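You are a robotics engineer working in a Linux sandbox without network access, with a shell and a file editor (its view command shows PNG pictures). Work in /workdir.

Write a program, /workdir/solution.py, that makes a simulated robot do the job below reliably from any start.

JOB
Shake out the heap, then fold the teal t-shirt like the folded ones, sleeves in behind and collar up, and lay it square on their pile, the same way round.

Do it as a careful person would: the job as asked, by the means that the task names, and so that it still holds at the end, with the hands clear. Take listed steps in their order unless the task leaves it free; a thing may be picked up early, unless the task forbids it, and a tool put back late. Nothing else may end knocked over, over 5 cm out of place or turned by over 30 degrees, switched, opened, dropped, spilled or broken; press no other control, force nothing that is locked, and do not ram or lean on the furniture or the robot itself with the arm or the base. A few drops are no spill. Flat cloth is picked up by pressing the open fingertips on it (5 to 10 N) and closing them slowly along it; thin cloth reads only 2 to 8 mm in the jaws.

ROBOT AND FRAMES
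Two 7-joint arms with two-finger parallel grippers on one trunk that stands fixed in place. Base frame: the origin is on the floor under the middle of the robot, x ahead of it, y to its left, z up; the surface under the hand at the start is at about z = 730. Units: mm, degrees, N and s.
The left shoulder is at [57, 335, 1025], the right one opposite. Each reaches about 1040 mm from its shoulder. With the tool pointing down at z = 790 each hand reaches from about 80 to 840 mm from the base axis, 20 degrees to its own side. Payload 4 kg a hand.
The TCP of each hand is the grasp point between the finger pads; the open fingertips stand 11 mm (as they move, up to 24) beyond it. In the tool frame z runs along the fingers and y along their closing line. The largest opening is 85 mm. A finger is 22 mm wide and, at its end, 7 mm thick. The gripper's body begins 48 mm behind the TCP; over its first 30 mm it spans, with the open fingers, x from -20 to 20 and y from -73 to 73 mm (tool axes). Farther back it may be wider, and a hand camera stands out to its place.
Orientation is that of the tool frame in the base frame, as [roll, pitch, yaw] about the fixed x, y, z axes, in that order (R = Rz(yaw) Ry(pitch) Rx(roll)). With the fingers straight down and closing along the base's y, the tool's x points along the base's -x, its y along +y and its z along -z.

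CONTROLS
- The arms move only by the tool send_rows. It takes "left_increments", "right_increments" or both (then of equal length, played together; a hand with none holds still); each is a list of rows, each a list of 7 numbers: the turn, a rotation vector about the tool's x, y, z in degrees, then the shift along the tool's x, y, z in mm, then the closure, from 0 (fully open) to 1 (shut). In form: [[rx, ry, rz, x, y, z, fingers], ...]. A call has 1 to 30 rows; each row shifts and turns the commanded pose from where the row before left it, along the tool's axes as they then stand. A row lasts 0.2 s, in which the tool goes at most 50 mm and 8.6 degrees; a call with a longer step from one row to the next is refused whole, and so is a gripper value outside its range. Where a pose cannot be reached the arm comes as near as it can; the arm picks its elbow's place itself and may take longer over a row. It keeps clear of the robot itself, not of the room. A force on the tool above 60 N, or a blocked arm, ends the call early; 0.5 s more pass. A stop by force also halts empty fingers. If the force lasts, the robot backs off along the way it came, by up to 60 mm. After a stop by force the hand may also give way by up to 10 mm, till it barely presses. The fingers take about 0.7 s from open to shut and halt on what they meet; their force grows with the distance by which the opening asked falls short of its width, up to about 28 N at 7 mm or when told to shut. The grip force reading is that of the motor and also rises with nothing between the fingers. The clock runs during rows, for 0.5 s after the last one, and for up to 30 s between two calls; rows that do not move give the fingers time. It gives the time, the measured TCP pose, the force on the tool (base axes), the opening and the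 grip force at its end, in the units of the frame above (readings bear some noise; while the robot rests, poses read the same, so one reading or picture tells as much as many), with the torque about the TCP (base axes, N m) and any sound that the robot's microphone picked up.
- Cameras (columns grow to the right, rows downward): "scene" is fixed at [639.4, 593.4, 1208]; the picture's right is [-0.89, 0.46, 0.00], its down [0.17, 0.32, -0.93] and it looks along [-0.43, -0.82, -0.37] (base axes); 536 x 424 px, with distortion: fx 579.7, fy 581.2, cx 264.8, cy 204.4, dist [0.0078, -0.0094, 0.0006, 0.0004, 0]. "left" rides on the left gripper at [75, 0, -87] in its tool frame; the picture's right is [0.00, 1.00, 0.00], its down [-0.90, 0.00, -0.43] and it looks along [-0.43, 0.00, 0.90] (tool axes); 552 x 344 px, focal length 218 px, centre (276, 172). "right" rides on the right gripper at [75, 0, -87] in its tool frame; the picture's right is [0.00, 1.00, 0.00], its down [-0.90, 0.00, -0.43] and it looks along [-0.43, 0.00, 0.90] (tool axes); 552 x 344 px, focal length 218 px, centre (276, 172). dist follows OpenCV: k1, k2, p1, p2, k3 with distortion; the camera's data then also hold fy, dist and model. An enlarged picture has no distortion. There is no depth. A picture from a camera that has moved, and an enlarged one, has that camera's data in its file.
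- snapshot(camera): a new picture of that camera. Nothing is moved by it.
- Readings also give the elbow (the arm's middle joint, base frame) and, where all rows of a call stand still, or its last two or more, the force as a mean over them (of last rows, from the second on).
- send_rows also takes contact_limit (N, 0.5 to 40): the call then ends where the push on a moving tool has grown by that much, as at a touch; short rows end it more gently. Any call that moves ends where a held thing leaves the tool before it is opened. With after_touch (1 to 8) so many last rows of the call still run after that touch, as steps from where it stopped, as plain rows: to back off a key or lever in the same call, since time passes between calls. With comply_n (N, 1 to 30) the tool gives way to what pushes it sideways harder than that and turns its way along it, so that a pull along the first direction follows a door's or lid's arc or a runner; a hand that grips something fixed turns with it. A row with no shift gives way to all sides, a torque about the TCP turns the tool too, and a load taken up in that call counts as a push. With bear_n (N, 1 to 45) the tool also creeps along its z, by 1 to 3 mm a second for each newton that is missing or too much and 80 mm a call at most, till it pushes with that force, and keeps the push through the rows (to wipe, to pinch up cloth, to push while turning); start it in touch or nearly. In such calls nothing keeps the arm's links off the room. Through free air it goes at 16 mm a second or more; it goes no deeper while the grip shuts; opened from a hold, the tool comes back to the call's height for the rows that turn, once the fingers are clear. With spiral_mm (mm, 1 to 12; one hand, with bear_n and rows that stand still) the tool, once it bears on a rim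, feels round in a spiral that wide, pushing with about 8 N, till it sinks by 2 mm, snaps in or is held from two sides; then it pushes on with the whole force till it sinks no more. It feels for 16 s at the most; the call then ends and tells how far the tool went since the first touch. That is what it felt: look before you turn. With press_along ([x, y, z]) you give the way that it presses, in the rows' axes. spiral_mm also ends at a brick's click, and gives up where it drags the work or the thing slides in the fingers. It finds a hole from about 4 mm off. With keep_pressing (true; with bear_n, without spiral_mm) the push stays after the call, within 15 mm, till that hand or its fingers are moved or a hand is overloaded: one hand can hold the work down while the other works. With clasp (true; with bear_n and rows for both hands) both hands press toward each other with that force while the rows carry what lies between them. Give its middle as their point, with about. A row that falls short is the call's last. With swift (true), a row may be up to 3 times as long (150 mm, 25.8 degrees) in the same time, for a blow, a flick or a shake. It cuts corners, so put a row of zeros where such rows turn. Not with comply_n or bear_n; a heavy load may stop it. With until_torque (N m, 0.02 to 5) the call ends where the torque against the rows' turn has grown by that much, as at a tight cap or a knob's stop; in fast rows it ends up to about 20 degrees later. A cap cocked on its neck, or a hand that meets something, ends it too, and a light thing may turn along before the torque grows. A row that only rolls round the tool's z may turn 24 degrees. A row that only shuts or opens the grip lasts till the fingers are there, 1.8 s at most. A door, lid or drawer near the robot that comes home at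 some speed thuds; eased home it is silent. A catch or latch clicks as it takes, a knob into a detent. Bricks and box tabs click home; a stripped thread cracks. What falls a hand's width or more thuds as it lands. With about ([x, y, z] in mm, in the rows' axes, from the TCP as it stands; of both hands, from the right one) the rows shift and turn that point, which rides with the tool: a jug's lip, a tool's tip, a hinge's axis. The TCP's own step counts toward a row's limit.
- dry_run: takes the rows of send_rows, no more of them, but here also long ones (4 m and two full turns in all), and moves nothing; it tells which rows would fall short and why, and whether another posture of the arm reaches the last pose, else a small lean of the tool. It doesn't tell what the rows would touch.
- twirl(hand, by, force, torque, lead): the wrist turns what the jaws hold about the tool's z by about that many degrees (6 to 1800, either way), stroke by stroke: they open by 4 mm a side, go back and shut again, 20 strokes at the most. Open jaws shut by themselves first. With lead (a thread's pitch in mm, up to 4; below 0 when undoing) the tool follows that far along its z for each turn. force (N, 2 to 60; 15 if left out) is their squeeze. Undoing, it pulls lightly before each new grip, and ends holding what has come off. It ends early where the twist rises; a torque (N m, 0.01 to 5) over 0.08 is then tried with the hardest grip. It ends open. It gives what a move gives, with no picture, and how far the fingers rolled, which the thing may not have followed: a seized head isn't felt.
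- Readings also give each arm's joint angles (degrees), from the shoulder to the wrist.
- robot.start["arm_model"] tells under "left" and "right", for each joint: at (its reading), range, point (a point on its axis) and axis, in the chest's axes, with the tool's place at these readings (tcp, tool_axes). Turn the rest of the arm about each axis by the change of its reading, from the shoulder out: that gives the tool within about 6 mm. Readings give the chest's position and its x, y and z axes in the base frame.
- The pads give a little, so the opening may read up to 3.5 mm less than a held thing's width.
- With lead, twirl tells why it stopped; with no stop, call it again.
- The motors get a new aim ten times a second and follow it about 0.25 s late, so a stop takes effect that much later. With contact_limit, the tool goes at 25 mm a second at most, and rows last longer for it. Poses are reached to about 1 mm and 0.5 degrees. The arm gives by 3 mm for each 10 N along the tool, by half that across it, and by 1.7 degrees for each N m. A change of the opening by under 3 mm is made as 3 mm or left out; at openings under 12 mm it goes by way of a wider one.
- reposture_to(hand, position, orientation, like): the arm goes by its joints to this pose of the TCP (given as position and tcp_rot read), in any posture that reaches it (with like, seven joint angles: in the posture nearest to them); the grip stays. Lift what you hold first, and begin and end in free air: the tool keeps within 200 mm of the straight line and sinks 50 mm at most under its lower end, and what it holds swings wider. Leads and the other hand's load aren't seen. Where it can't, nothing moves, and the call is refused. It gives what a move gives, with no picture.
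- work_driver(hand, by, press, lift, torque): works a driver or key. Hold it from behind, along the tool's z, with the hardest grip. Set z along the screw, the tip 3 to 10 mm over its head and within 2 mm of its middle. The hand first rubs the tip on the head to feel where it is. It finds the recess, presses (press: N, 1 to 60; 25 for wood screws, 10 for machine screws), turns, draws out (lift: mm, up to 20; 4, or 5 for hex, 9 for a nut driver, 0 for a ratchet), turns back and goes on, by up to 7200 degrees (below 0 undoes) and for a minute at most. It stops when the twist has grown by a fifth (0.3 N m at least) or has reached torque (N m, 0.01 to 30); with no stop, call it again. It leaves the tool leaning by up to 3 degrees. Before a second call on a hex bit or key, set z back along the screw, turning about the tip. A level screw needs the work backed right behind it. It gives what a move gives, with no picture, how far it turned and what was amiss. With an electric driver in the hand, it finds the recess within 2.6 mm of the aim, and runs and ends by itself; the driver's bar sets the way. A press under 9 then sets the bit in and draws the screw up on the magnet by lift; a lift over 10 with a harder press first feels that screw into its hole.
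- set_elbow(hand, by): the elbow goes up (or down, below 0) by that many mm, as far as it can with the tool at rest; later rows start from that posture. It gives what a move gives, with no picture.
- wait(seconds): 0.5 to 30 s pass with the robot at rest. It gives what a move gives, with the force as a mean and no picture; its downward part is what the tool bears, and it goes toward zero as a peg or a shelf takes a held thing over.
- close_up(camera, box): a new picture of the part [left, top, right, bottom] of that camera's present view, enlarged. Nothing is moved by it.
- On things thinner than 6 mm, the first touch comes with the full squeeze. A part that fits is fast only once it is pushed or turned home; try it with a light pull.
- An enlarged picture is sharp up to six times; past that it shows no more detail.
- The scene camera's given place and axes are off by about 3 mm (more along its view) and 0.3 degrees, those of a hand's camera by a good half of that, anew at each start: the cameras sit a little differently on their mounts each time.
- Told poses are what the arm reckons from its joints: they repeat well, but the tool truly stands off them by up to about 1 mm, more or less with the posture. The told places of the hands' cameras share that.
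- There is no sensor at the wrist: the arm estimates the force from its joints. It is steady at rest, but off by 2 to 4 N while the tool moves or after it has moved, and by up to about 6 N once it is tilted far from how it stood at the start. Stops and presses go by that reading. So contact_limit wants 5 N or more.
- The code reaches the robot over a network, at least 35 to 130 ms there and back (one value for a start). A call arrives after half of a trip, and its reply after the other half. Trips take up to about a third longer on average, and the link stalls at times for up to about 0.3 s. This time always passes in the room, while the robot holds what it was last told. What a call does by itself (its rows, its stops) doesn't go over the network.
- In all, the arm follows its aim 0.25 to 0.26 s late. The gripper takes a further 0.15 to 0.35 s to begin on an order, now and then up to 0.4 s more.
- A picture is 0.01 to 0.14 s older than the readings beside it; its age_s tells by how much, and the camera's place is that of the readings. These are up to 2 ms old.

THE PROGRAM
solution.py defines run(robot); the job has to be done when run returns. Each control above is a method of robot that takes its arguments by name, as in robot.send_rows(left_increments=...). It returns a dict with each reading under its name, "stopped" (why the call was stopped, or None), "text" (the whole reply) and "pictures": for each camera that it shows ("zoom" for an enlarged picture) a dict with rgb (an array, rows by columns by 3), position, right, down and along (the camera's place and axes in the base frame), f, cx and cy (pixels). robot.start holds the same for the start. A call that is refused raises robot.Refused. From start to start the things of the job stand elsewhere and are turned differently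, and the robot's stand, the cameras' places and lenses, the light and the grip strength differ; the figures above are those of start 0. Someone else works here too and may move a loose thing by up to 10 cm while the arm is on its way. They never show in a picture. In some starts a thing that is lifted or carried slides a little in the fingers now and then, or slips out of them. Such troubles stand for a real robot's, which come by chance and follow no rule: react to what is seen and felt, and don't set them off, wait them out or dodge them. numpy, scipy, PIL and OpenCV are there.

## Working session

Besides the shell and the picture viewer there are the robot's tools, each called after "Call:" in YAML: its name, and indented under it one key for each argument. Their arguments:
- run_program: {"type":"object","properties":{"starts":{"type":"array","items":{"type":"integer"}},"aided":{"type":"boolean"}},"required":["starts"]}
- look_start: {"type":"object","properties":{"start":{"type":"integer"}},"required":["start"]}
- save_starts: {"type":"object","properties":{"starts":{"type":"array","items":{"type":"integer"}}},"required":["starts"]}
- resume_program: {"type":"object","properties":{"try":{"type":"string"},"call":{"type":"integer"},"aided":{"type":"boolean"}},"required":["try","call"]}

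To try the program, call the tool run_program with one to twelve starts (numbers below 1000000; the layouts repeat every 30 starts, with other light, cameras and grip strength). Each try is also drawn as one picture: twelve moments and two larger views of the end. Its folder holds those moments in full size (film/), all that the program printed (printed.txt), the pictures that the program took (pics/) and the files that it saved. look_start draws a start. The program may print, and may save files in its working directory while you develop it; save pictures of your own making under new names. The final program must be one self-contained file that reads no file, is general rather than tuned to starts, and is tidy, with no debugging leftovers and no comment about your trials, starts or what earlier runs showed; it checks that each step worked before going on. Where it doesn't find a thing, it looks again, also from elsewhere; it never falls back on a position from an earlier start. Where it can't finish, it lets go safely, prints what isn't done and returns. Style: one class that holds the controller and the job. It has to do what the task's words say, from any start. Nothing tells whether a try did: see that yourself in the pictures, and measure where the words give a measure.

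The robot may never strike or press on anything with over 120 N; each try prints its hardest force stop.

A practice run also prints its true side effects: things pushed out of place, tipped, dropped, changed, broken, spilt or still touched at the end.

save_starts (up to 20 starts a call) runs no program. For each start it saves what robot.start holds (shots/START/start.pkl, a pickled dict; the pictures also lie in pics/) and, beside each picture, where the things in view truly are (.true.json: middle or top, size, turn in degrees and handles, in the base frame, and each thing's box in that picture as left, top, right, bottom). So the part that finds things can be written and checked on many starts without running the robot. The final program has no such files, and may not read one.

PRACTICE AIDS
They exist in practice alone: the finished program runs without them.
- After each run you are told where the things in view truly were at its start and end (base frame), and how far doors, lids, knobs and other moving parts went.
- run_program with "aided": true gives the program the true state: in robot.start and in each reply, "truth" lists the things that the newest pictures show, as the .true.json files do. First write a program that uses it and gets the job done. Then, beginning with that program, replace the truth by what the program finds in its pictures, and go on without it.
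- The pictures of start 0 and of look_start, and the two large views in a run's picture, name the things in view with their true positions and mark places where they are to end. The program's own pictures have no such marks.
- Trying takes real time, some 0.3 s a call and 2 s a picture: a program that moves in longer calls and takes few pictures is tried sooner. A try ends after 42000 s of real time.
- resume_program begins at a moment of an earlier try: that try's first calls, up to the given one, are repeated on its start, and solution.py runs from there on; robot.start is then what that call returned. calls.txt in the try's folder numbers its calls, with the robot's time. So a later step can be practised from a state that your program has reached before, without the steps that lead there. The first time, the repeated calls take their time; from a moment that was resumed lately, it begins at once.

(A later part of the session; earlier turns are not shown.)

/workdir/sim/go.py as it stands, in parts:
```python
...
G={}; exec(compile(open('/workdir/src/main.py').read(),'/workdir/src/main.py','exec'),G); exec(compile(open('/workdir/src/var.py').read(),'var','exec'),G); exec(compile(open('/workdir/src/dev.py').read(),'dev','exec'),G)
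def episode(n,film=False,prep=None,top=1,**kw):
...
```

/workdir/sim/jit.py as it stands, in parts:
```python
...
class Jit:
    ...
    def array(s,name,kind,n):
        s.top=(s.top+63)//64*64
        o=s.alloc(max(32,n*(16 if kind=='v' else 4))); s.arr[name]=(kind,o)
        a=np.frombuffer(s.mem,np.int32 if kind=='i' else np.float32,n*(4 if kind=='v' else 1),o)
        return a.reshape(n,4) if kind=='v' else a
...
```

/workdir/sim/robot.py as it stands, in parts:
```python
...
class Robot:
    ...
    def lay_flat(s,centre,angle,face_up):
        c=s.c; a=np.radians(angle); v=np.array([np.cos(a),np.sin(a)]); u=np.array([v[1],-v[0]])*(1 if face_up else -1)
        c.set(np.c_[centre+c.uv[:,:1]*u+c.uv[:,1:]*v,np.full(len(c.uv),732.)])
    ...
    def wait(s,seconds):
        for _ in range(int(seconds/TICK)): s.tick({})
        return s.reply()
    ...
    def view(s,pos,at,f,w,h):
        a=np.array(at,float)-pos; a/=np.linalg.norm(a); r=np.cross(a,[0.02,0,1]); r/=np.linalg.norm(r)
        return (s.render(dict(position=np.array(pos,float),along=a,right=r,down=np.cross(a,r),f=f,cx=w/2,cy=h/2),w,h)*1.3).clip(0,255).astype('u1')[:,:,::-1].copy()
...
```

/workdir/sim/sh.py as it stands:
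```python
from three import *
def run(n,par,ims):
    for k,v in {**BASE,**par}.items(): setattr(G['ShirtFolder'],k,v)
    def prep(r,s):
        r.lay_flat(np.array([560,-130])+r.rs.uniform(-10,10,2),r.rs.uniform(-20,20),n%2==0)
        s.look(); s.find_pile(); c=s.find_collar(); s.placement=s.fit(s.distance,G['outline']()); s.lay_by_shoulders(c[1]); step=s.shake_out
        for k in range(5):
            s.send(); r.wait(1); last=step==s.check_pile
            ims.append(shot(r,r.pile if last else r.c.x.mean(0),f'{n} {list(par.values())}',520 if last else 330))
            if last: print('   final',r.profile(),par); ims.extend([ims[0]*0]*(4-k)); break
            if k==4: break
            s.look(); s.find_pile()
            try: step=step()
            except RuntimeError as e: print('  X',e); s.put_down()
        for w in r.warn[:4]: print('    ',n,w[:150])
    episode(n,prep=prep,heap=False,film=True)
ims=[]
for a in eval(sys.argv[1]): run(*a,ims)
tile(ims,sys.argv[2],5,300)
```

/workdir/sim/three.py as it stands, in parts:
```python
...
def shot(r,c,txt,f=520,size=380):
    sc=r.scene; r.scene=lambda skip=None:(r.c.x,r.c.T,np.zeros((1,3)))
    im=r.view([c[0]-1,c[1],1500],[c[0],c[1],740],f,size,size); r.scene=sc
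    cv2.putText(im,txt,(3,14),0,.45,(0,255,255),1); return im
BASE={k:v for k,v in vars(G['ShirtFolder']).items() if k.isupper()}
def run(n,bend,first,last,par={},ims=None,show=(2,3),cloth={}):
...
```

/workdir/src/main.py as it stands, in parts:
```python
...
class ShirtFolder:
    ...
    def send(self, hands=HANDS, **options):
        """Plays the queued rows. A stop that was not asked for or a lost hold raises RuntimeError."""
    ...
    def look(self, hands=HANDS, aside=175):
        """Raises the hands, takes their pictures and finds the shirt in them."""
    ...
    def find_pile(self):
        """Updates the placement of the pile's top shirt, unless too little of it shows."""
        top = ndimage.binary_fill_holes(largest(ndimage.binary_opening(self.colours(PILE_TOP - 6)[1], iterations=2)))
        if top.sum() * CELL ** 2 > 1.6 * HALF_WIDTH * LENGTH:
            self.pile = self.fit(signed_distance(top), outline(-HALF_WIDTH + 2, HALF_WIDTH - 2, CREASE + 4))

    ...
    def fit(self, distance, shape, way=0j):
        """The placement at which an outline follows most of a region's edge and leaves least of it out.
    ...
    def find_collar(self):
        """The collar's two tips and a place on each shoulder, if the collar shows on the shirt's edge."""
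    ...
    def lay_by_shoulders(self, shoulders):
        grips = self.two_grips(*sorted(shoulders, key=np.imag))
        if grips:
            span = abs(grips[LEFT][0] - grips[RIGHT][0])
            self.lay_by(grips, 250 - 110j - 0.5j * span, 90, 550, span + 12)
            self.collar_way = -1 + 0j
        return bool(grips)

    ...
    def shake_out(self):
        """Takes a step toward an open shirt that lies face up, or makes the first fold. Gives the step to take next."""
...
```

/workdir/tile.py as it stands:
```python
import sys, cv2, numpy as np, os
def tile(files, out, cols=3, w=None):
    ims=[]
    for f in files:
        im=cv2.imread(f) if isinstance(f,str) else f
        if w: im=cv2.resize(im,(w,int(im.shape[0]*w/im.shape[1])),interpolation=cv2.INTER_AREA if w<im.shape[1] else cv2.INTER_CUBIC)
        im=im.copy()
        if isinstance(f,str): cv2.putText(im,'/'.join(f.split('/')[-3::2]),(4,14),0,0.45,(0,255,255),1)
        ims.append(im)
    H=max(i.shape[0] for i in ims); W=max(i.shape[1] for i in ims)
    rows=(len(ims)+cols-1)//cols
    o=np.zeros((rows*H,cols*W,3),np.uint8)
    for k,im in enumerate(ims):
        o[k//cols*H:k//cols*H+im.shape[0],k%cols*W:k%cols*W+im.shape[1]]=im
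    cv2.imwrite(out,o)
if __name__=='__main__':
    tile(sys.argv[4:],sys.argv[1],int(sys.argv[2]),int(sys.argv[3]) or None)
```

```bash
cd /workdir; cat tmp/sh.py; grep -v "sent\|went\|pinch" tmp/sim/1/log.txt | cut -c1-150 | head -50; python3 - <<'EOF'
import sys,glob,cv2
sys.path.insert(0,'/workdir'); from tile import tile
ims=[]
for n in (1,2):
    fs=sorted(glob.glob(f'/workdir/tmp/sim/{n}/dbg_*.png'))
    for f in fs[2:20]:
        im=cv2.imread(f); cv2.putText(im,f[-14:],(5,20),0,.7,(0,0,255),2); ims.append(im)
tile(ims,'/workdir/tmp/a.png',6,330)
EOF
```

```text
import sys,glob,cv2,numpy as np
sys.path.insert(0,'/workdir')
from tile import tile
# sh.py pattern ids cols [first:last]
pat,ids,cols=sys.argv[1],eval(sys.argv[2]),int(sys.argv[3]); sl=sys.argv[4] if len(sys.argv)>4 else f'-{cols}:'
ims=[]
for n in ids:
    fs=eval(f"sorted(glob.glob(pat%n+'/dbg_*.png'))[{sl}]")
    row=[]
    for f in fs:
        im=cv2.imread(f)[20:-25,20:]; im=cv2.resize(im,None,fx=min(1,1900/cols/im.shape[1]),fy=min(1,1900/cols/im.shape[1]),interpolation=cv2.INTER_AREA); cv2.putText(im,f'{n}:{f[-6:-4]}',(3,14),0,.5,(0,255,255),1); row.append(im)
    ims+=row+([row[0]*0]*(-len(row)%cols) if row and len(sys.argv)<6 else [])
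tile(ims,'/workdir/tmp/a.png',cols)
[    0 c   0.0] choices {'W': 134, 'UIN': 30, 'LIFT': 150, 'HEMSPAN': 404}
[    1 c  11.9]    pile middle (443+421j) 3.9
[    1 c  11.9] >> lay_by_diagonal 
[    1 c  28.0] >> hang_and_trail (86,)
[    6 c  46.2] >> hang_and_trail (206,)
[   11 c  64.2] >> hang_and_trail (206,)
[   16 c  80.2] >> hang_and_lay ((400-405j), 100, 440, (584), 800)
[   20 c 104.7] >> shake_out 
[   20 c 104.7]    collar [[605.-248.j 671.-129.j]
 [446.-326.j 664. +48.j]]
[   20 c 104.7]    misfit (390-57j) -28 within12 0.46 within25 0.53 max 202 beyond 6 up False
[   20 c 104.7] >> lay_by_shoulders (array([445-326j , 664 +47j]),)
[   21 c 120.8] >> hang_and_lay ((250-313j), 90, 550, (414))
[   24 c 142.0] >> shake_out 
[   24 c 142.0]    collar None
[   24 c 142.0]    misfit (397-105j) 180 within12 0.50 within25 0.58 max 121 beyond 3 up False
[   24 c 142.0] >> lay_by_hem 
[   25 c 158.0] >> hang_and_lay ((232-215j), 78, 630, (400))
[   28 c 179.7] >> shake_out 
[   28 c 179.7]    collar [[819.-247.j 854.-115.j]
 [693.-373.j 806. +56.j]]
[   28 c 179.7]    misfit (567-109j) -13 within12 0.56 within25 0.62 max 68 beyond 5 up True
[   28 c 179.7] >> lay_by_shoulders (array([693-372j, 805 +56j]),)
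[   28 c 195.7] >> hang_and_lay ((250-320j), 90, 550, (429))
[   31 c 216.8] >> shake_out 
[   31 c 216.8]    collar None
[   31 c 216.8]    misfit (380-109j) 180 within12 0.54 within25 0.56 max 120 beyond 1 up False
[   31 c 216.8] >> lay_by_hem 
[   32 c 232.8] >> hang_and_lay ((232-215j), 78, 630, (400))
[   35 c 254.4] >> shake_out 
[   35 c 254.4]    collar [[864.-202.j 888. -65.j]
 [750.-338.j 827.+102.j]]
[   35 c 254.4]    misfit (602-83j) -9 within12 0.59 within25 0.78 max 52 beyond 3 up True
[   35 c 254.4] >> fold_first_side ((875-133j),)
[   35 c 254.4] >> lay_by_hem 
[   36 c 270.5] >> hang_and_lay ((232-215j), 78, 630, (400))
[   39 c 292.5] >> shake_out 
[   39 c 292.5]    collar [[846.-226.j 876. -92.j]
 [727.-359.j 824. +78.j]]
[   39 c 292.5]    misfit (589-97j) -13 within12 0.47 within25 0.67 max 75 beyond 1 up True
[   39 c 292.5] >> fold_first_side ((860-159j),)
[   39 c 292.5] >> lay_by_hem 
[   39 c 308.6] >> hang_and_lay ((232-215j), 78, 630, (400))
[   42 c 330.6] >> shake_out 
[   42 c 330.6]    collar [[856.-210.j 884. -74.j]
 [738.-342.j 821. +91.j]]
[   42 c 330.6]    misfit (596-83j) -12 within12 0.60 within25 0.82 max 72 beyond 3 up True
[   42 c 330.6] >> lay_by_diagonal 
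[   43 c 346.6] >> hang_and_trail (86,)
[   48 c 365.1] >> hang_and_trail (206,)
```

View /workdir/tmp/a.png

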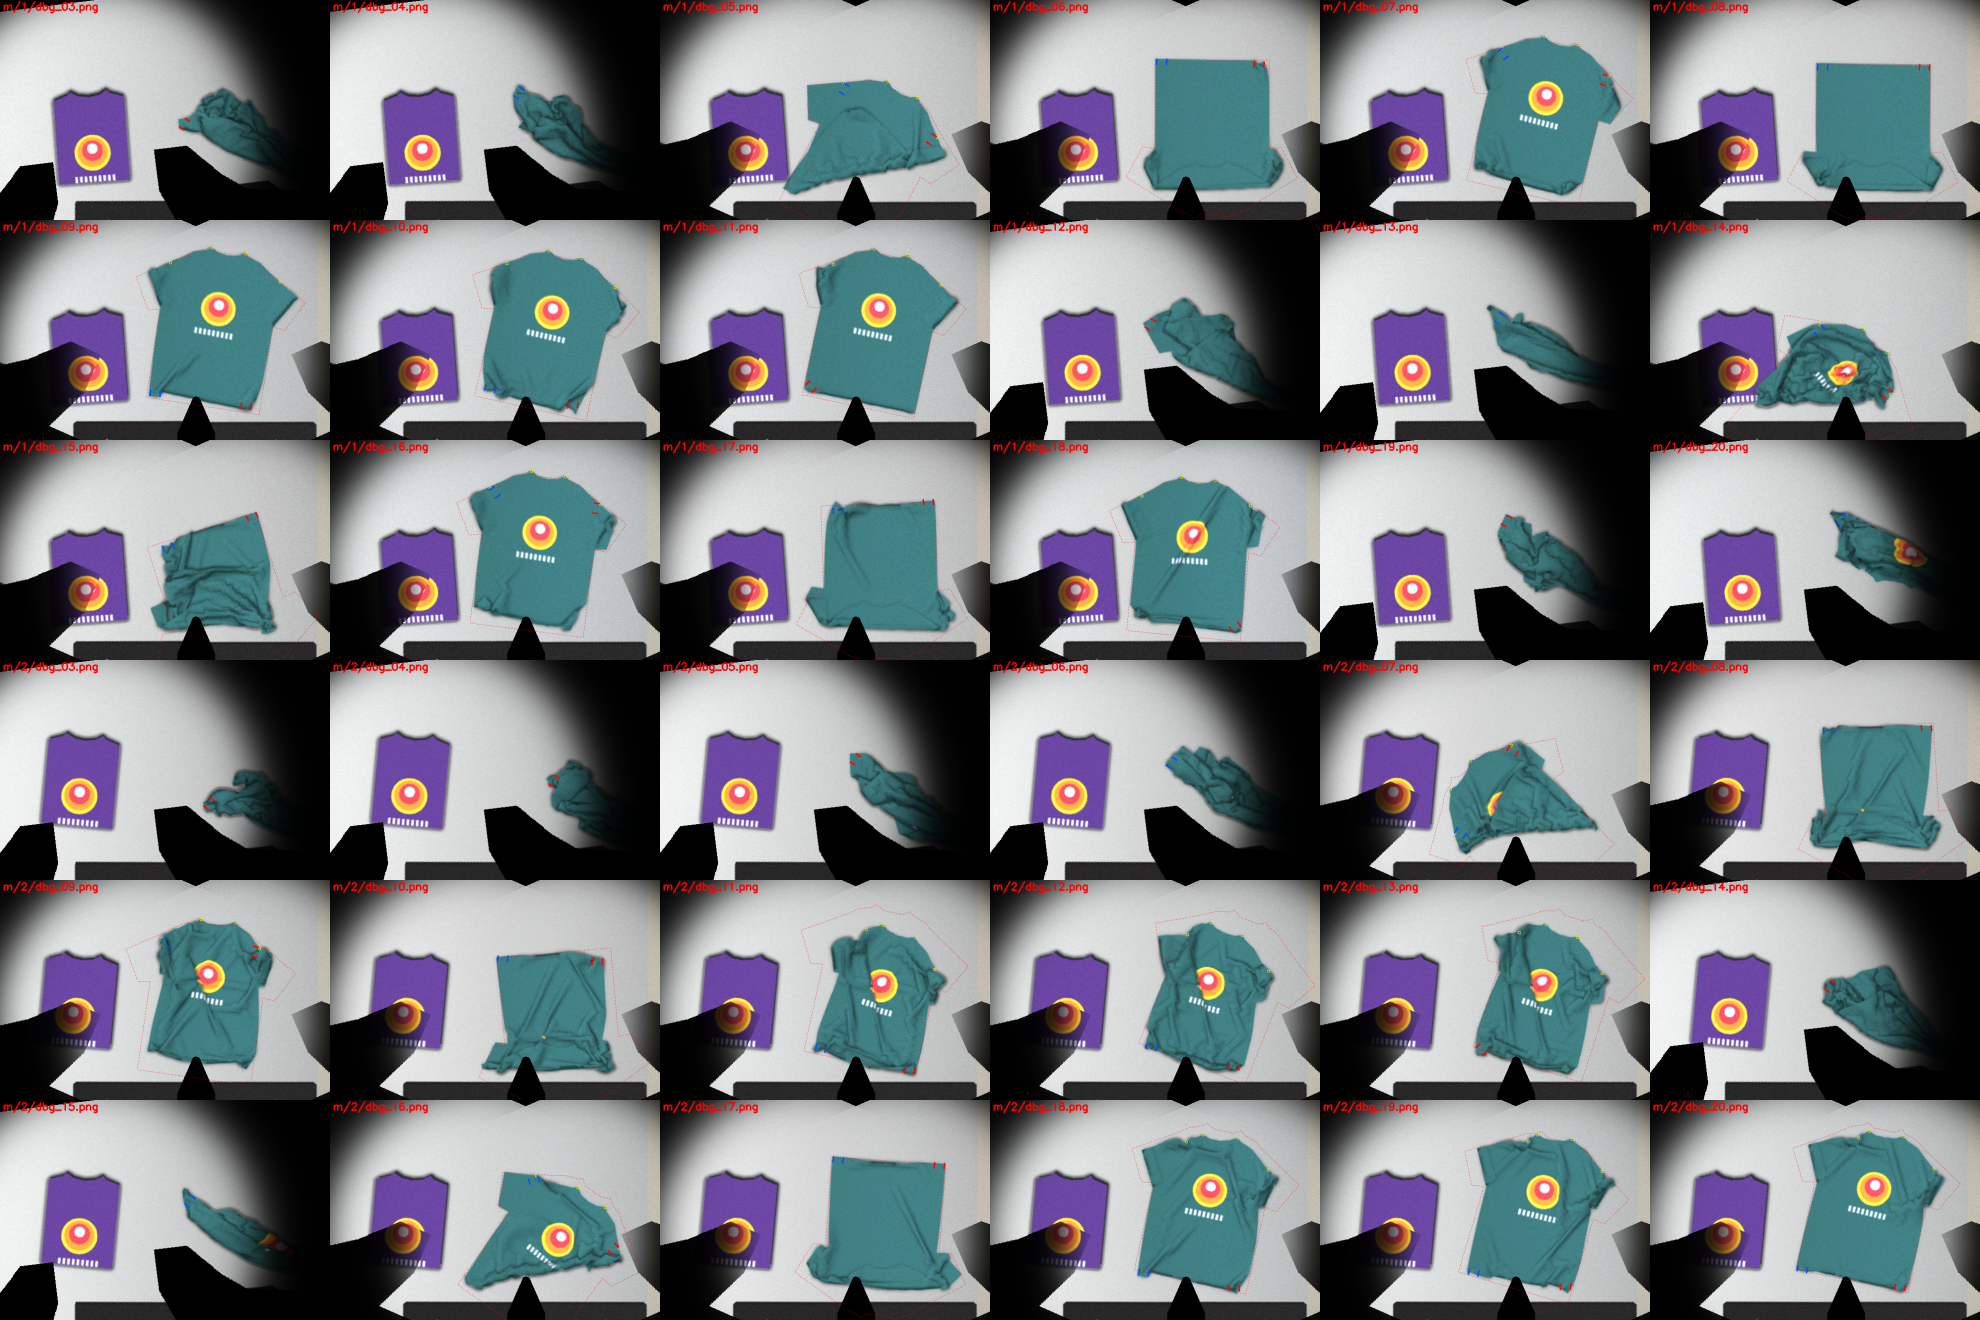

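```bash
cd /workdir; sed -n 1,276p sim/robot.py | cut -c1-220 | head -190
```

```text
import pickle, json, sys, os, time, numpy as np, cv2
from scipy.spatial.transform import Rotation as Rot
sys.path.insert(0,'/workdir')
from kin import Arm
from cloth import Cloth, outline
HANDS=('left','right'); TICK=0.02
class Refused(Exception): pass
PILES={int(k):v for k,v in json.load(open('/workdir/sim/piles.json')).items()}; PILES[9]=[480,520,-20]
ext=lambda w:24.5-13.5*(w/85)**2.5
BOX=np.array([[0,1,3],[0,3,2],[4,6,7],[4,7,5],[0,4,5],[0,5,1],[2,3,7],[2,7,6],[0,2,6],[0,6,4],[1,5,7],[1,7,3]])
def box(p,R,x,y,z): return np.array([[a,b,c] for a in x for b in y for c in z])@R.T+p
def limb(a,b,r):
    z=(b-a)/np.linalg.norm(b-a); x=np.cross(z,[.3,.5,.8]); x/=np.linalg.norm(x)
    return box(a,np.stack([x,np.cross(z,x),z],1),(-r,r),(-r,r),(0,np.linalg.norm(b-a)))
def segdist(a,b,c,d):
    t=np.linspace(0,1,9)[:,None]; return np.linalg.norm((a+t*(b-a))[:,None]-(c+t*(d-c))[None],axis=2).min()
def emblem(im,u,v):
    for r,col,o in((69,(250,190,50),0),(58,(240,130,50),2),(40,(205,60,70),8),(20,(215,205,205),16)): cv2.circle(im,(u,v+o),r,col,-1)
    for k in range(-80,80,18): cv2.rectangle(im,(u+k,v-112),(u+k+9,v-90),(190,190,195),-1)
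class Robot:
    Refused=Refused; every=30
    def __init__(s,n,layers=None,cloth=None,slip=0.,shove=False,heap=True,out=None):
        s.rs=rs=np.random.RandomState(n); s.n=n; s.out=out; s.layers=layers; s.slip=slip; s.shove=shove
        st=pickle.load(open(f'/workdir/shots/{n%30}/start.pkl','rb')); s.arm={h:Arm(h) for h in HANDS}
        s.q={h:np.array(st[h+'_joint angles']) for h in HANDS}; s.p={}; s.R={}
        for h in HANDS:
            s.q[h]=s.arm[h].ik(s.q[h],np.array(st[h+'_position']),Rot.from_euler('xyz',st[h+'_tcp_rot'],degrees=True).as_matrix())[0]
            s.p[h],s.R[h]=s.arm[h].fk(s.q[h])[:2]
        s.w={h:85. for h in HANDS}; s.g={h:0. for h in HANDS}; s.hold={h:None for h in HANDS}; s.push={h:0. for h in HANDS}; s.tried={h:False for h in HANDS}
        s.t=0; s.awake=0; s.quiet=0; s.warn=[]; s.film=[]; s.calls=0
        s.c=c=Cloth(**(cloth or {})); s.pile=np.array(PILES[n%30],float); c.set_pile(s.pile[:2],s.pile[2])
        s.tex=[np.full((800,800,3),(46,88,88),np.uint8) for _ in range(2)]; emblem(s.tex[0],400,400+35)
        s.ptex=np.zeros((400,400,3),np.uint8); o=np.array([(0,-179),(136,-179),(136,143),(84,161),(70,173),(40,156),(0,150)])
        cv2.fillPoly(s.ptex,[np.vstack([o,o[::-1]*[-1,1]])+200],(78,50,112)); emblem(s.ptex,200,200-65)
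        s.cast={h:np.array([1+rs.uniform(-.08,.2),1,1+rs.uniform(-.15,.08)])*rs.uniform(.8,1.2) for h in HANDS}
        s.err={h:(rs.randn(3)*1.0,Rot.from_rotvec(rs.randn(3)*0.1,degrees=True).as_matrix()) for h in HANDS}
        if heap: s.make_heap()
        s.start=s.reply(); s.start['arm_model']=st['arm_model']; s.start['pictures']={}
    def make_heap(s):
        c=s.c; rs=s.rs; f=f'/workdir/sim/heaps/{s.n%24}.npy'
        if not os.path.exists(f):
            r=np.random.RandomState(s.n%24); R=Rot.from_euler('xz',[180*r.randint(2),r.uniform(0,360)],degrees=True)
            k=r.randint(len(c.uv)); c.set(R.apply(np.c_[c.uv-c.uv[k],np.zeros(len(c.uv))])+[500,0,1600]); c.set_pile([5000,0],0); c.pin([k])
            for _ in range(150): c.advance(24,c.x[[k]])
            ph=r.uniform(0,6)
            for t in np.linspace(0,1,130): c.advance(24,np.array([[500+90*t*np.cos(ph+9*t),90*t*np.sin(ph+9*t),1600-770*t]]))
            c.pin([])
            for _ in range(80): c.advance(24)
            os.makedirs(os.path.dirname(f),exist_ok=True); np.save(f,c.x); c.set_pile(s.pile[:2],s.pile[2])
        x=np.load(f); x[:,:2]-=x[:,:2].mean(0); x=Rot.from_euler('z',rs.uniform(0,6.3)).apply(x)+[440,10,0]; c.set(x); s.quiet=99
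    def lay_flat(s,centre,angle,face_up):
        c=s.c; a=np.radians(angle); v=np.array([np.cos(a),np.sin(a)]); u=np.array([v[1],-v[0]])*(1 if face_up else -1)
        c.set(np.c_[centre+c.uv[:,:1]*u+c.uv[:,1:]*v,np.full(len(c.uv),732.)])
    def where(s,uv):
        c=s.c; k=np.argsort(np.linalg.norm(c.uv-uv,axis=1))[:4]; A=np.c_[c.uv[k]-uv,np.ones(4)]
        return np.linalg.lstsq(A,c.x[k],rcond=None)[0][2]
    def hits(s,p):
        c=s.c; x=c.x; a,b,d=(x[c.T[:,i],:2]-p[:2] for i in range(3)); cr=lambda u,v:u[:,0]*v[:,1]-u[:,1]*v[:,0]
        w=np.stack([cr(b,d),cr(d,a),cr(a,b)],1); w/=w.sum(1,keepdims=True)+1e-9; k=np.where((w>=0).all(1))[0]
        z=(x[c.T[k],2]*w[k]).sum(1); uv=(c.uv[c.T[k]]*w[k][...,None]).sum(1); o=np.argsort(-z); return z[o],uv[o]
    def ground(s,p):
        a=np.radians(s.pile[2]); d=p[:2]-s.pile[:2]
        return 768. if abs(d@[np.cos(a),np.sin(a)])<176 and abs(d@[-np.sin(a),np.cos(a)])<139 else 730.
    def tips(s,h,p,R): return [p+R@[0,k*(s.w[h]/2+3.5),ext(s.w[h])] for k in(-1,1)]
    def depth(s,h,p,R):
        if p[2]>850: return -99.
        if s.hold[h]: return max(s.ground(t)+s.hold[h]['floor']-t[2] for t in s.tips(h,p,R))
        return max(s.ground(t)+min(16,2.2*(s.hits(t)[0]<t[2]+60).sum())-t[2] for t in s.tips(h,p,R))
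    def repin(s): s.c.pin(np.concatenate([g['idx'] for g in s.hold.values() if g]+[np.zeros(0,int)]))
    def grab(s,h):
        c=s.c; p,R,w=s.p[h],s.R[h],s.w[h]; tips=s.tips(h,p,R); m=(tips[0]+tips[1])/2; s.tried[h]=True
        if s.push[h]<1.0 and m[2]<s.ground(m)+25: s.note(f'{h} closes without pressing')
        if abs(tips[0][2]-tips[1][2])>4: s.note(f'{h} tips not level {tips[0][2]-tips[1][2]:.0f}')
        y=R[:,1]*[1,1,0]; y/=np.linalg.norm(y); F=np.stack([np.cross(y,[0,0,1]),y,[0,0,1]],1); L=(c.x-m)@F
        ok=(np.abs(L[:,0])<14)&(np.abs(L[:,1])<w/2+8)&(L[:,2]<70)&(L[:,2]>(-22 if s.push[h]>=1 else 0))
        if s.layers:
            uv=np.vstack([s.hits(t)[1][:s.layers] for t in(m,*tips)])
            ok&=np.linalg.norm(c.uv[:,None]-uv[None],axis=2).min(1)<w/2+22 if len(uv) else False
        if not any(len(s.hits(t)[0]) for t in (m*.3+tips[0]*.7,m*.3+tips[1]*.7,*tips)): ok[:]=False
        for g in s.hold.values():
            if g: ok[g['idx']]=False
        idx=np.where(ok)[0]
        if len(idx):
            n=max(1,len(s.hits(m)[0])); s.hold[h]=dict(idx=idx,L=L[idx],F=R.T@F,w0=w,end=min(4+1.5*n,14.),floor=min(2.2*n,9),base=s.ground(m)-m[2]+2); s.repin()
            if s.out and not os.environ.get('Q'): print(f'      ({h} took uv',sorted({tuple(int(a) for a in (v/40).round()*40) for v in c.uv[idx]})[:6],')')
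    def targets(s):
        out=[]
        for h,g in s.hold.items():
            if not g: continue
            L=g['L'].copy(); half=g['w0']/2+4; t=np.clip((g['w0']-s.w[h])/(g['w0']-g['end']),0,1); k=1-t*(1-6.5/half)
            a=np.abs(L[:,1]); y=np.sign(L[:,1])*(np.minimum(a,half)*k+np.maximum(a-half,0)); up=np.maximum(half-a,0)*np.sqrt(1-k*k)*.85
            hgt=L[:,2]-g['base']; L[:,1]=y+np.sign(L[:,1])*t*np.minimum(hgt,20)*.35; L[:,2]+=up-t*np.maximum(hgt-14,0)*.4
            p,R=s.p[h],s.R[h]; out.append(p+R[:,2]*ext(s.w[h])+L@(R@g['F']).T)
        return np.vstack(out) if out else None
    def tick(s,goal):
        c=s.c; k=0; x=c.x; lo,hi=x.min(0)-60,x.max(0)+60
        for h in HANDS:
            if h in goal:
                p,R=goal[h]; s.p[h]=s.p[h]+(p-s.p[h])*.2; s.R[h]=R
            want=85*(1-s.g[h]); g=s.hold[h]; want=max(want,g['end'] if g else 0); d=np.clip(want-s.w[h],-120*TICK,120*TICK)
            if d<-.05 and not g and not s.tried[h] and s.p[h][2]<s.ground(s.p[h])+50 and s.depth(h,s.p[h],s.R[h])>-4: s.grab(h)
            if d>.05 or s.p[h][2]>830: s.tried[h]=False
            s.w[h]+=d
            if g and d>0 and s.w[h]>g['end']+(7 if s.push[h]<1 else g['w0']-g['end']-2): s.hold[h]=None; s.repin(); s.quiet=0
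            if g and s.slip and s.p[h][2]>900 and s.rs.rand()<s.slip*TICK: s.hold[h]=None; s.repin(); s.quiet=0; s.tried[h]=True; s.lost=True; s.note(h+' SLIP')
            if (s.p[h]>lo-[80,80,300]).all() and (s.p[h]<hi+[80,80,0]).all():
                z=s.R[h][:,2]; c.CA[k,:3]=s.p[h]-z*75-c.Z0; c.CB[k,:3]=-z*220; c.CR[k]=40; k+=1
        c.N[5]=k
        if any(s.hold.values()): s.quiet=0
        if s.quiet<25:
            v=c.advance(27,s.targets()); s.awake+=TICK
            s.quiet=s.quiet+1 if v<40 or np.abs(c.x-x).mean()<0.04 else s.quiet+0.15
        s.t+=TICK
        if s.out and s.quiet<25 and int(s.t/TICK+.5)%s.every==0: s.frame()
    def note(s,m):
        m=f'{s.t:.0f}s {m}'; s.warn.append(m)
        if s.out: print('   !!',m)
    def force(s,h):
        f=s.c.force(s.hold[h]['idx'])*.6 if s.hold[h] else np.zeros(3); return f+[0,0,s.push[h]]
    def reply(s,stopped=None):
        r=dict(stopped=stopped,text='clock',clock=round(s.t,1),pictures={})
        for h,a in s.arm.items():
            P=a.fk(s.q[h])[2]; r[h+'_position']=s.p[h].round(1).tolist(); r[h+'_tcp_rot']=Rot.from_matrix(s.R[h]).as_euler('xyz',degrees=True).round(1).tolist()
            r[h+'_wrist_force']=(s.force(h)+s.rs.randn(3)*1.2).round(1).tolist(); r[h+'_grip_width']=round(s.w[h],1); r[h+'_finger_force']=20. if s.hold[h] else 0.
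            r[h+'_joint angles']=s.q[h].round(1).tolist(); r[h+'_elbow']=P[3].round(1).tolist()
        return r
    def check(s,seen):
        body={}
        def say(key,m):
            if key not in seen: seen.add(key); s.note(m)
        for h in HANDS:
            p,R,P,_=s.arm[h].fk(s.q[h]); z=R[:,2]; cam=p+R@[75,0,-95]
            body[h]=[(P[1],P[3],48,'upper'),(P[3],P[5],48,'fore'),(P[5],p-z*110,45,'wrist'),(p-z*70+R[:,1]*35,p-z*70-R[:,1]*35,28,'grip'),(p-z*50,p+z*15,14+s.w[h]/2,'finger'),(cam+R[:,1]*35,cam-R[:,1]*35,22,'cam')]
            for a,b,r,name in body[h]:
                if min(a[1],b[1])-r<-490 or max(a[0],b[0])+r>1000: say(h+'wall',f'{h} {name} WALL {a.round()} {b.round()}')
                if name!='finger' and min(a[2]-s.ground(a),b[2]-s.ground(b))-r<0: say(h+'table',f'{h} {name} TABLE {a.round()} {b.round()}')
                if segdist(a,b,np.array([570,-115,1800.]),np.array([570,300,1800.]))<r+30: say(h+'lamp',f'{h} {name} LAMP')
            for a,b,r,name in body[h][2:]:
                if segdist(a,b,P[1]*[1,1,0]+[0,0,760],P[1])<r+52 or segdist(a,b,np.array([40,0,760.]),np.array([40,0,1800.]))<r+30: say(h+'base',f'{h} {name} BASE')
        for a,b,r,n1 in body['left']:
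            for c,d,q,n2 in body['right']:
                if np.linalg.norm(a+b-c-d)<900 and segdist(a,b,c,d)<r+q+10: say('self',f'SELF left {n1} right {n2} {segdist(a,b,c,d)-r-q:.0f} at {s.p["left"].round()} {s.p["right"].round()}')
    def send_rows(s,left_increments=None,right_increments=None,swift=False,bear_n=None,contact_limit=None,**other):
        assert not other and not(swift and bear_n),other
        rows={h:r for h,r in(('left',left_increments),('right',right_increments)) if r}; n={len(r) for r in rows.values()}; assert len(n)==1; n=n.pop(); assert n<=30
        m=3 if swift else 1
        for r in sum(rows.values(),[]):
            if np.linalg.norm(r[3:6])>50*m or np.linalg.norm(r[:3])>(24 if np.hypot(r[0],r[1])<.01 and not swift else 8.6*m) or not 0<=r[6]<=1: raise Refused(str(r))
        s.calls+=1
        if s.shove and s.rs.rand()<.15 and not any(s.hold.values()) and s.t<20:
            s.shove=False; d=s.rs.uniform(-70,70,2); s.c.set(s.c.x+[*d,0]); s.note(f'SHOVE {d.round()}')
        cmd={h:(s.p[h].copy(),s.R[h].copy()) for h in rows}; creep={h:0. for h in rows}; seen=set(); stopped=None; s.lost=False
        f0={h:s.force(h) for h in rows}; goal={}; late={h:[s.g[h]]*12 for h in rows}
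        for i in range(n+1):
            nxt={}; ticks=10 if i<n else 32
            for h in rows:
                p,R=cmd[h]; r=rows[h][i] if i<n else [0]*6+[rows[h][-1][6] if not stopped else late[h][-1]]
                pt,Rt=p+R@r[3:6],R@Rot.from_rotvec(r[:3],degrees=True).as_matrix(); q0=s.q[h]
                s.q[h],e,er,P=s.arm[h].ik(q0,pt,Rt,14); nxt[h]=(pt,Rt,r)
                if e>3 or er>1.5:
                    if h+'short' not in seen: seen.add(h+'short'); s.note(f'{h} SHORT {e:.0f} {er:.0f} at {pt.round()} q {s.q[h].round()}')
                    pt,Rt=s.arm[h].fk(s.q[h])[:2]
                nxt[h]+=(pt,Rt); ticks=max(ticks,int(np.abs(s.q[h]-q0).max()/(130 if swift else 70)/TICK))
                if contact_limit: ticks=max(ticks,int(np.linalg.norm(r[3:6])/25/TICK))
            s.check(seen); a0={h:goal.get(h,(s.p[h],s.R[h])) if i==0 else last[h] for h in rows}; last={h:nxt[h][3:] for h in rows}
            rv={h:Rot.from_matrix(a0[h][1].T@last[h][1]).as_rotvec() for h in rows}
            for k in range(ticks):
                u=(k+1)/ticks
                for h in rows:
                    R=a0[h][1]@cv2.Rodrigues(rv[h]*u)[0]; p=a0[h][0]+(last[h][0]-a0[h][0])*u+R[:,2]*creep[h]; d=s.depth(h,p,R)
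                    s.push[h]=max(0,d*3.3); goal[h]=(p+[0,0,max(d,0)],R)
                    if bear_n: creep[h]=min(80,creep[h]+(bear_n-s.push[h])*2*TICK)
                    late[h].append(nxt[h][2][6]); s.g[h]=late[h].pop(0)
                s.tick(goal)
                if not stopped:
                    if s.lost: stopped='what was held has left the hand'
                    elif max(s.push.values())>60: stopped='force'; s.note(f'FORCE {s.push}')
                    elif contact_limit and k%3==0 and any(np.linalg.norm(s.force(h)-f0[h])>contact_limit for h in rows): stopped='contact'
                    if stopped: break
            if max(s.push.values())>25 and 'push' not in seen: seen.add('push'); s.note(f'push {s.push}')
            if stopped:
                for h in rows: s.q[h]=s.arm[h].ik(s.q[h],*goal[h],8)[0]
                for _ in range(30): s.tick(goal)
                break
            cmd={h:nxt[h][:2] for h in rows}
        for h in rows:
            s.p[h]=goal[h][0]; s.push[h]=min(s.push[h],10)
        return s.reply(stopped)
    def wait(s,seconds):
        for _ in range(int(seconds/TICK)): s.tick({})
```

```bash
cd /workdir; grep -A12 "c 142.0\] >> lay_by_hem" tmp/sim/1/log.txt | cut -c1-260; cat sim/film3.py
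```

```text
[   24 c 142.0] >> lay_by_hem 
[   24 c 142.0] >> pinch ({'left': ((750+98j), (178)), 'right': ((738-294j), (178))}, (88), [((273-17j), 78, 404), ((903-17j), 78, 404)])
[   24 c 148.2] went right | l 411,179,1340 e-0,0,-0 F-1,0,1 w85.0 g0 q27,-2,4,58,-0,99,1 el1,3,-1 | r 738,-294,910 e0,0,0 F2,0,-1 w85.0 g0 q4,60,4,33,-4,87,-3 el-0,3,5
[   24 c 154.2] went left | l 747,99,910 e0,0,-0 F-0,-2,0 w85.0 g0 q20,62,4,28,-3,82,-17 el-1,-2,9 | r 738,-294,910 e0,0,0 F-0,0,1 w85.0 g0 q4,60,4,33,-4,87,-3 el-0,3,5
[   24 c 155.6] sent 4 | l 749,98,763 e-0,-0,0 F0,-1,-0 w40.0 g0 q20,74,4,29,-4,74,-17 el1,-3,9 | r 738,-294,763 e0,0,0 F-0,-1,-0 w40.0 g0 q4,67,4,45,-4,68,-2 el1,5,4
[   25 c 158.0] sent 9 bear_n | l 750,98,757 e0,0,-6 F-1,-5,7 w5.5 g20 q20,74,4,29,-4,74,-17 el1,-3,10 | r 739,-294,757 e0,0,-6 F-2,2,10 w5.5 g20 q4,67,4,45,-4,68,-2 el1,5,4
[   25 c 158.0] >> hang_and_lay ((232-215j), 78, 630, (400))
[   27 c 166.7] sent 37 | l 297,185,899 e0,0,0 F1,-0,2 w40.0 g0 q33,9,2,129,-0,42,-19 el1,1,0 | r 212,-215,899 e0,0,0 F-2,1,0 w40.0 g0 q39,-1,2,140,0,43,-48 el1,-3,-0
[   27 c 172.7] went left | l 411,179,1340 e-0,0,0 F1,-0,0 w40.0 g0 q27,-2,4,58,-0,99,1 el1,3,-1 | r 212,-215,899 e0,0,0 F1,-2,-1 w40.0 g0 q39,-1,2,140,0,43,-48 el1,-3,-0
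[   27 c 178.6] went right | l 411,179,1340 e-0,0,0 F0,1,-2 w40.0 g0 q27,-2,4,58,-0,99,1 el1,3,-1 | r 411,-179,1340 e-0,-0,0 F-1,-0,0 w40.0 g0 q27,-2,4,58,-0,99,1 el1,-3,-1
[   27 c 179.7] sent 2 | l 411,179,1340 e-0,0,-0 F-0,1,2 w85.0 g0 q27,-2,4,58,-0,99,1 el1,3,-1 | r 411,-179,1340 e-0,-0,-0 F-1,-0,1 w85.0 g0 q27,-2,4,58,-0,99,1 el1,-3,-1
[   28 c 179.7] >> shake_out 
[   28 c 179.7]    collar [[819.-247.j 854.-115.j]
from three import *
def frame(s):
    if not any(s.hold.values()) and s.t-getattr(s,'last',-9)>1.6: return
    if any(s.hold.values()): s.last=s.t
    c=AT; im=s.view([c[0]+EYE[0],c[1]+EYE[1],730+EYE[2]],[*c,800],420,380,260); cv2.putText(im,f'{s.t:.1f}',(2,12),0,.4,(0,255,255),1); s.film.append(im)
Robot.frame=frame
import robot; 
a=eval(sys.argv[1]); AT=eval(sys.argv[2]); EYE=eval(sys.argv[3]); Robot.every=int(sys.argv[4])
ims=[]; r,s=run(*a,ims=ims); r.film+= [cv2.resize(i,(260,260)) for i in ims]; tile(r.film[-20:],'/workdir/tmp/a.png',5)
```

```bash
cd /workdir/sim; cat > f4.py <<'EOF'
from three import *
def frame(s):
    if not getattr(s,'on',0): return
    if not any(s.hold.values()) and s.t-getattr(s,'last',-9)>1.6: return
    if any(s.hold.values()): s.last=s.t
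    else: pass
    if not any(s.hold.values()) and not hasattr(s,'last'): return
    sc=s.scene
    im=s.view(EYE,AT,FO,380,300); cv2.putText(im,f'{s.t:.1f}',(2,12),0,.4,(0,255,255),1); s.film.append(im)
Robot.frame=frame
n,par=eval(sys.argv[1]); EYE,AT,FO=eval(sys.argv[2]); Robot.every=int(sys.argv[3])
for k,v in {**BASE,**par}.items(): setattr(G['ShirtFolder'],k,v)
def prep(r,s):
    r.lay_flat(np.array([560,-130])+r.rs.uniform(-10,10,2),r.rs.uniform(-20,20),n%2==0)
    s.look(); s.find_pile(); c=s.find_collar(); s.placement=s.fit(s.distance,G['outline']()); s.lay_by_shoulders(c[1])
    s.look(); r.on=1; s.shake_out(); s.send(); r.wait(1); r.film.append(cv2.resize(shot(r,r.c.x.mean(0),'',330),(300,300)))
r,s=episode(n,prep=prep,heap=False,film=True)
tile(r.film[-25:],'/workdir/tmp/a.png',5)
EOF
Q=1 python3 f4.py "(8,{})" "([500,-1300,1300],[520,-100,960],520)" 18
```

```text
Traceback (most recent call last):
  File "/workdir/sim/f4.py", line 17, in <module>
    r,s=episode(n,prep=prep,heap=False,film=True)
        ~~~~~~~^^^^^^^^^^^^^^^^^^^^^^^^^^^^^^^^^^
  File "/workdir/sim/go.py", line 19, in episode
    if film: r.save_film(d+'/film.png')
             ~~~~~~~~~~~^^^^^^^^^^^^^^^
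  File "/workdir/sim/robot.py", line 274, in save_film
    f=s.film[first:last:step]; f=f+[f[0]*0]*(-len(f)%cols); cv2.imwrite(name,np.vstack([np.hstack(f[i:i+cols]) for i in range(0,len(f),cols)]))
                                                                             ~~~~~~~~~^^^^^^^^^^^^^^^^^^^^^^^^^^^^^^^^^^^^^^^^^^^^^^^^^^^^^^^^
ValueError: all the input array dimensions except for the concatenation axis must match exactly, but along dimension 1, the array at index 0 has size 3040 and the array at index 3 has size 2960
```

View /workdir/tmp/a.png

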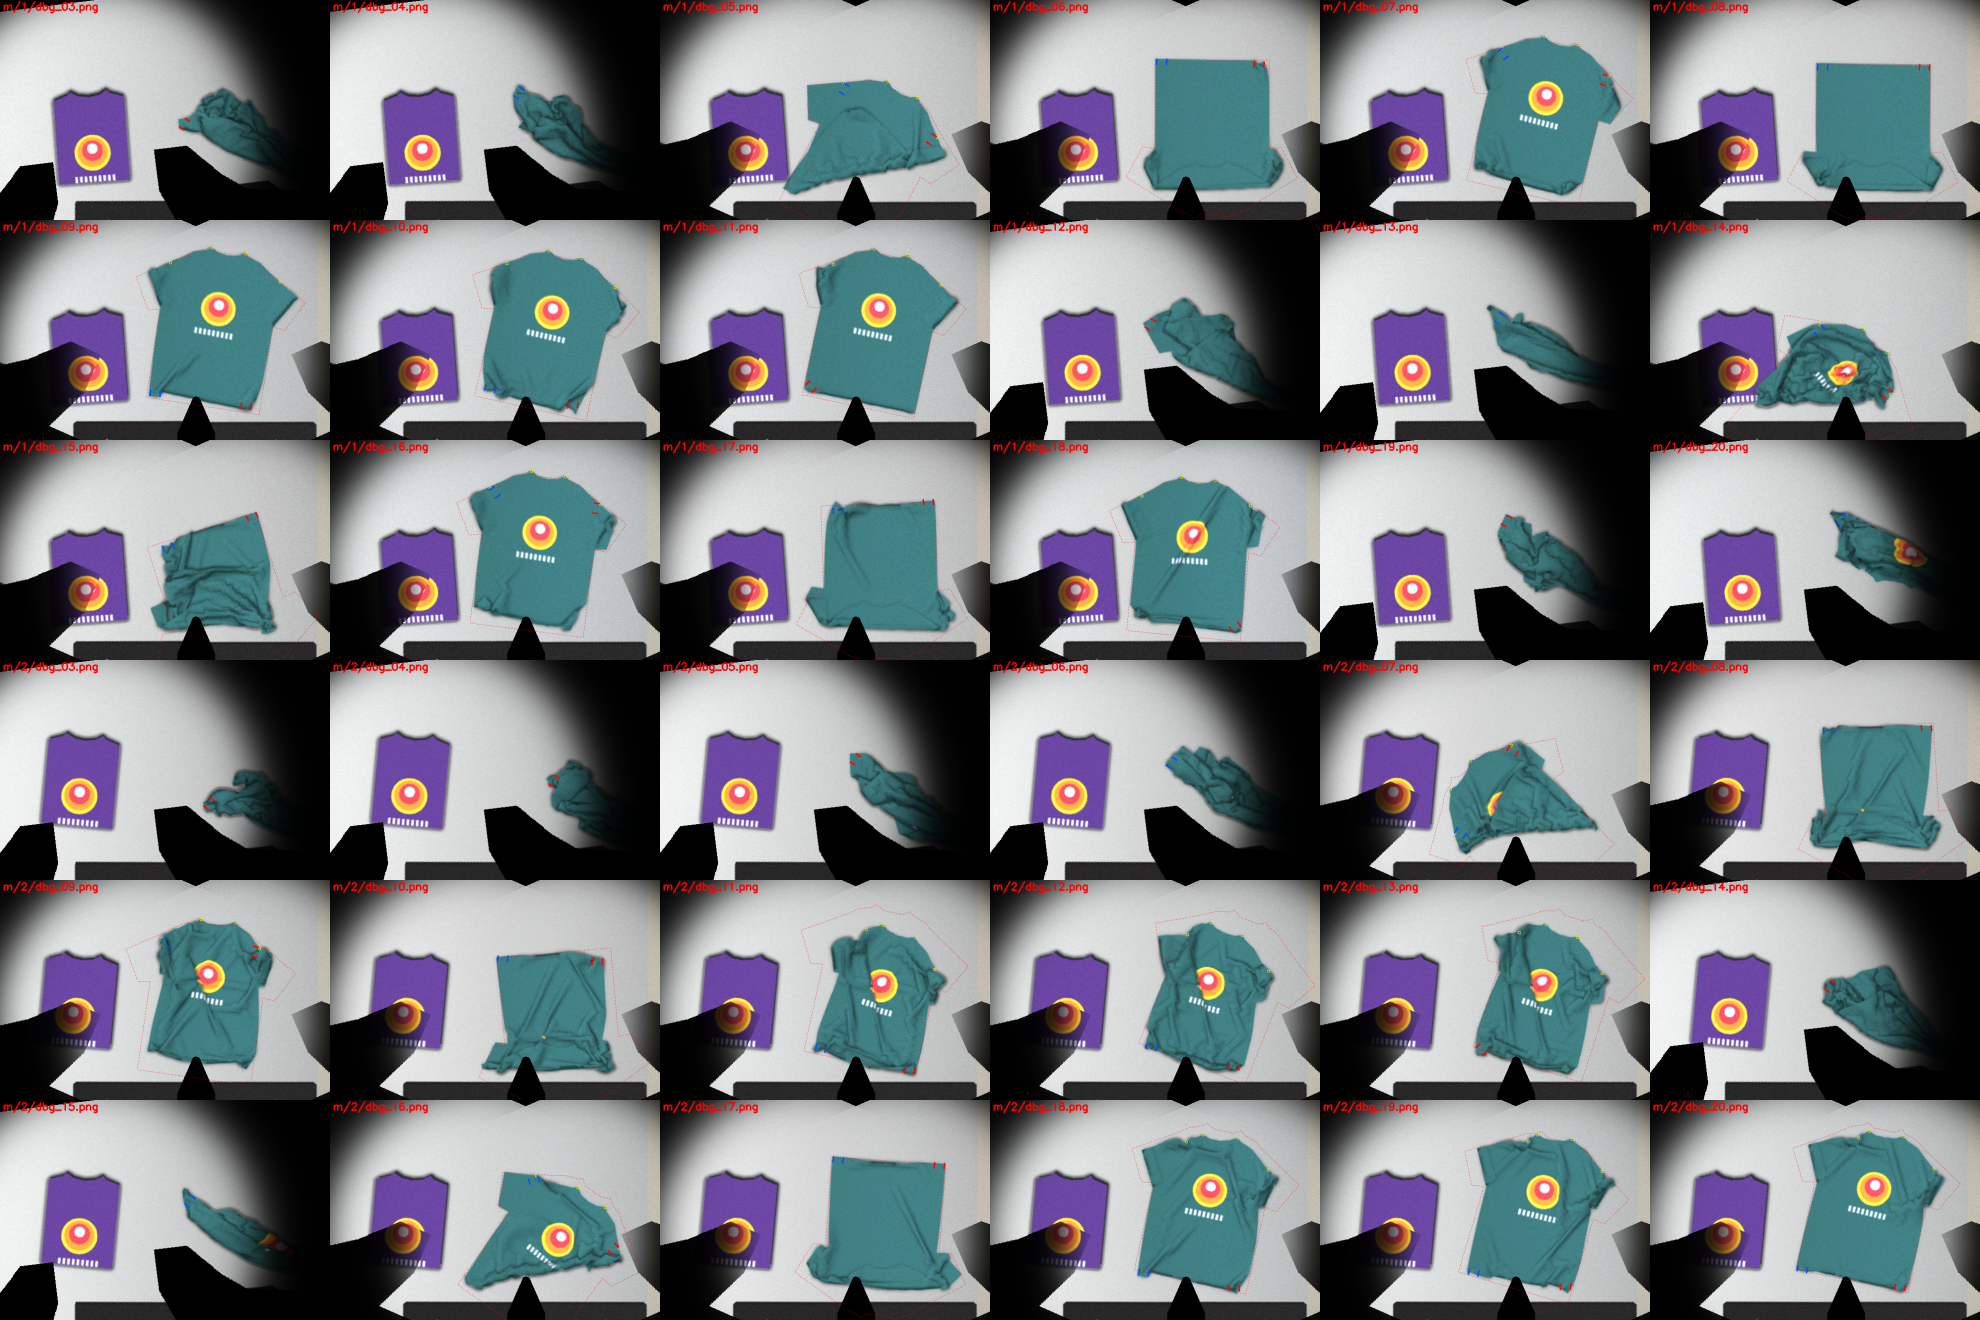

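```bash
cd /workdir/sim; sed -i 's/r,s=episode(n,prep=prep,heap=False,film=True)/Robot.save_film=lambda *a:0\nr,s=episode(n,prep=prep,heap=False,film=True)/' f4.py; Q=1 python3 f4.py "(8,{})" "([500,-1300,1300],[520,-100,960],520)" 18 && echo ok
```

```text
ok
```

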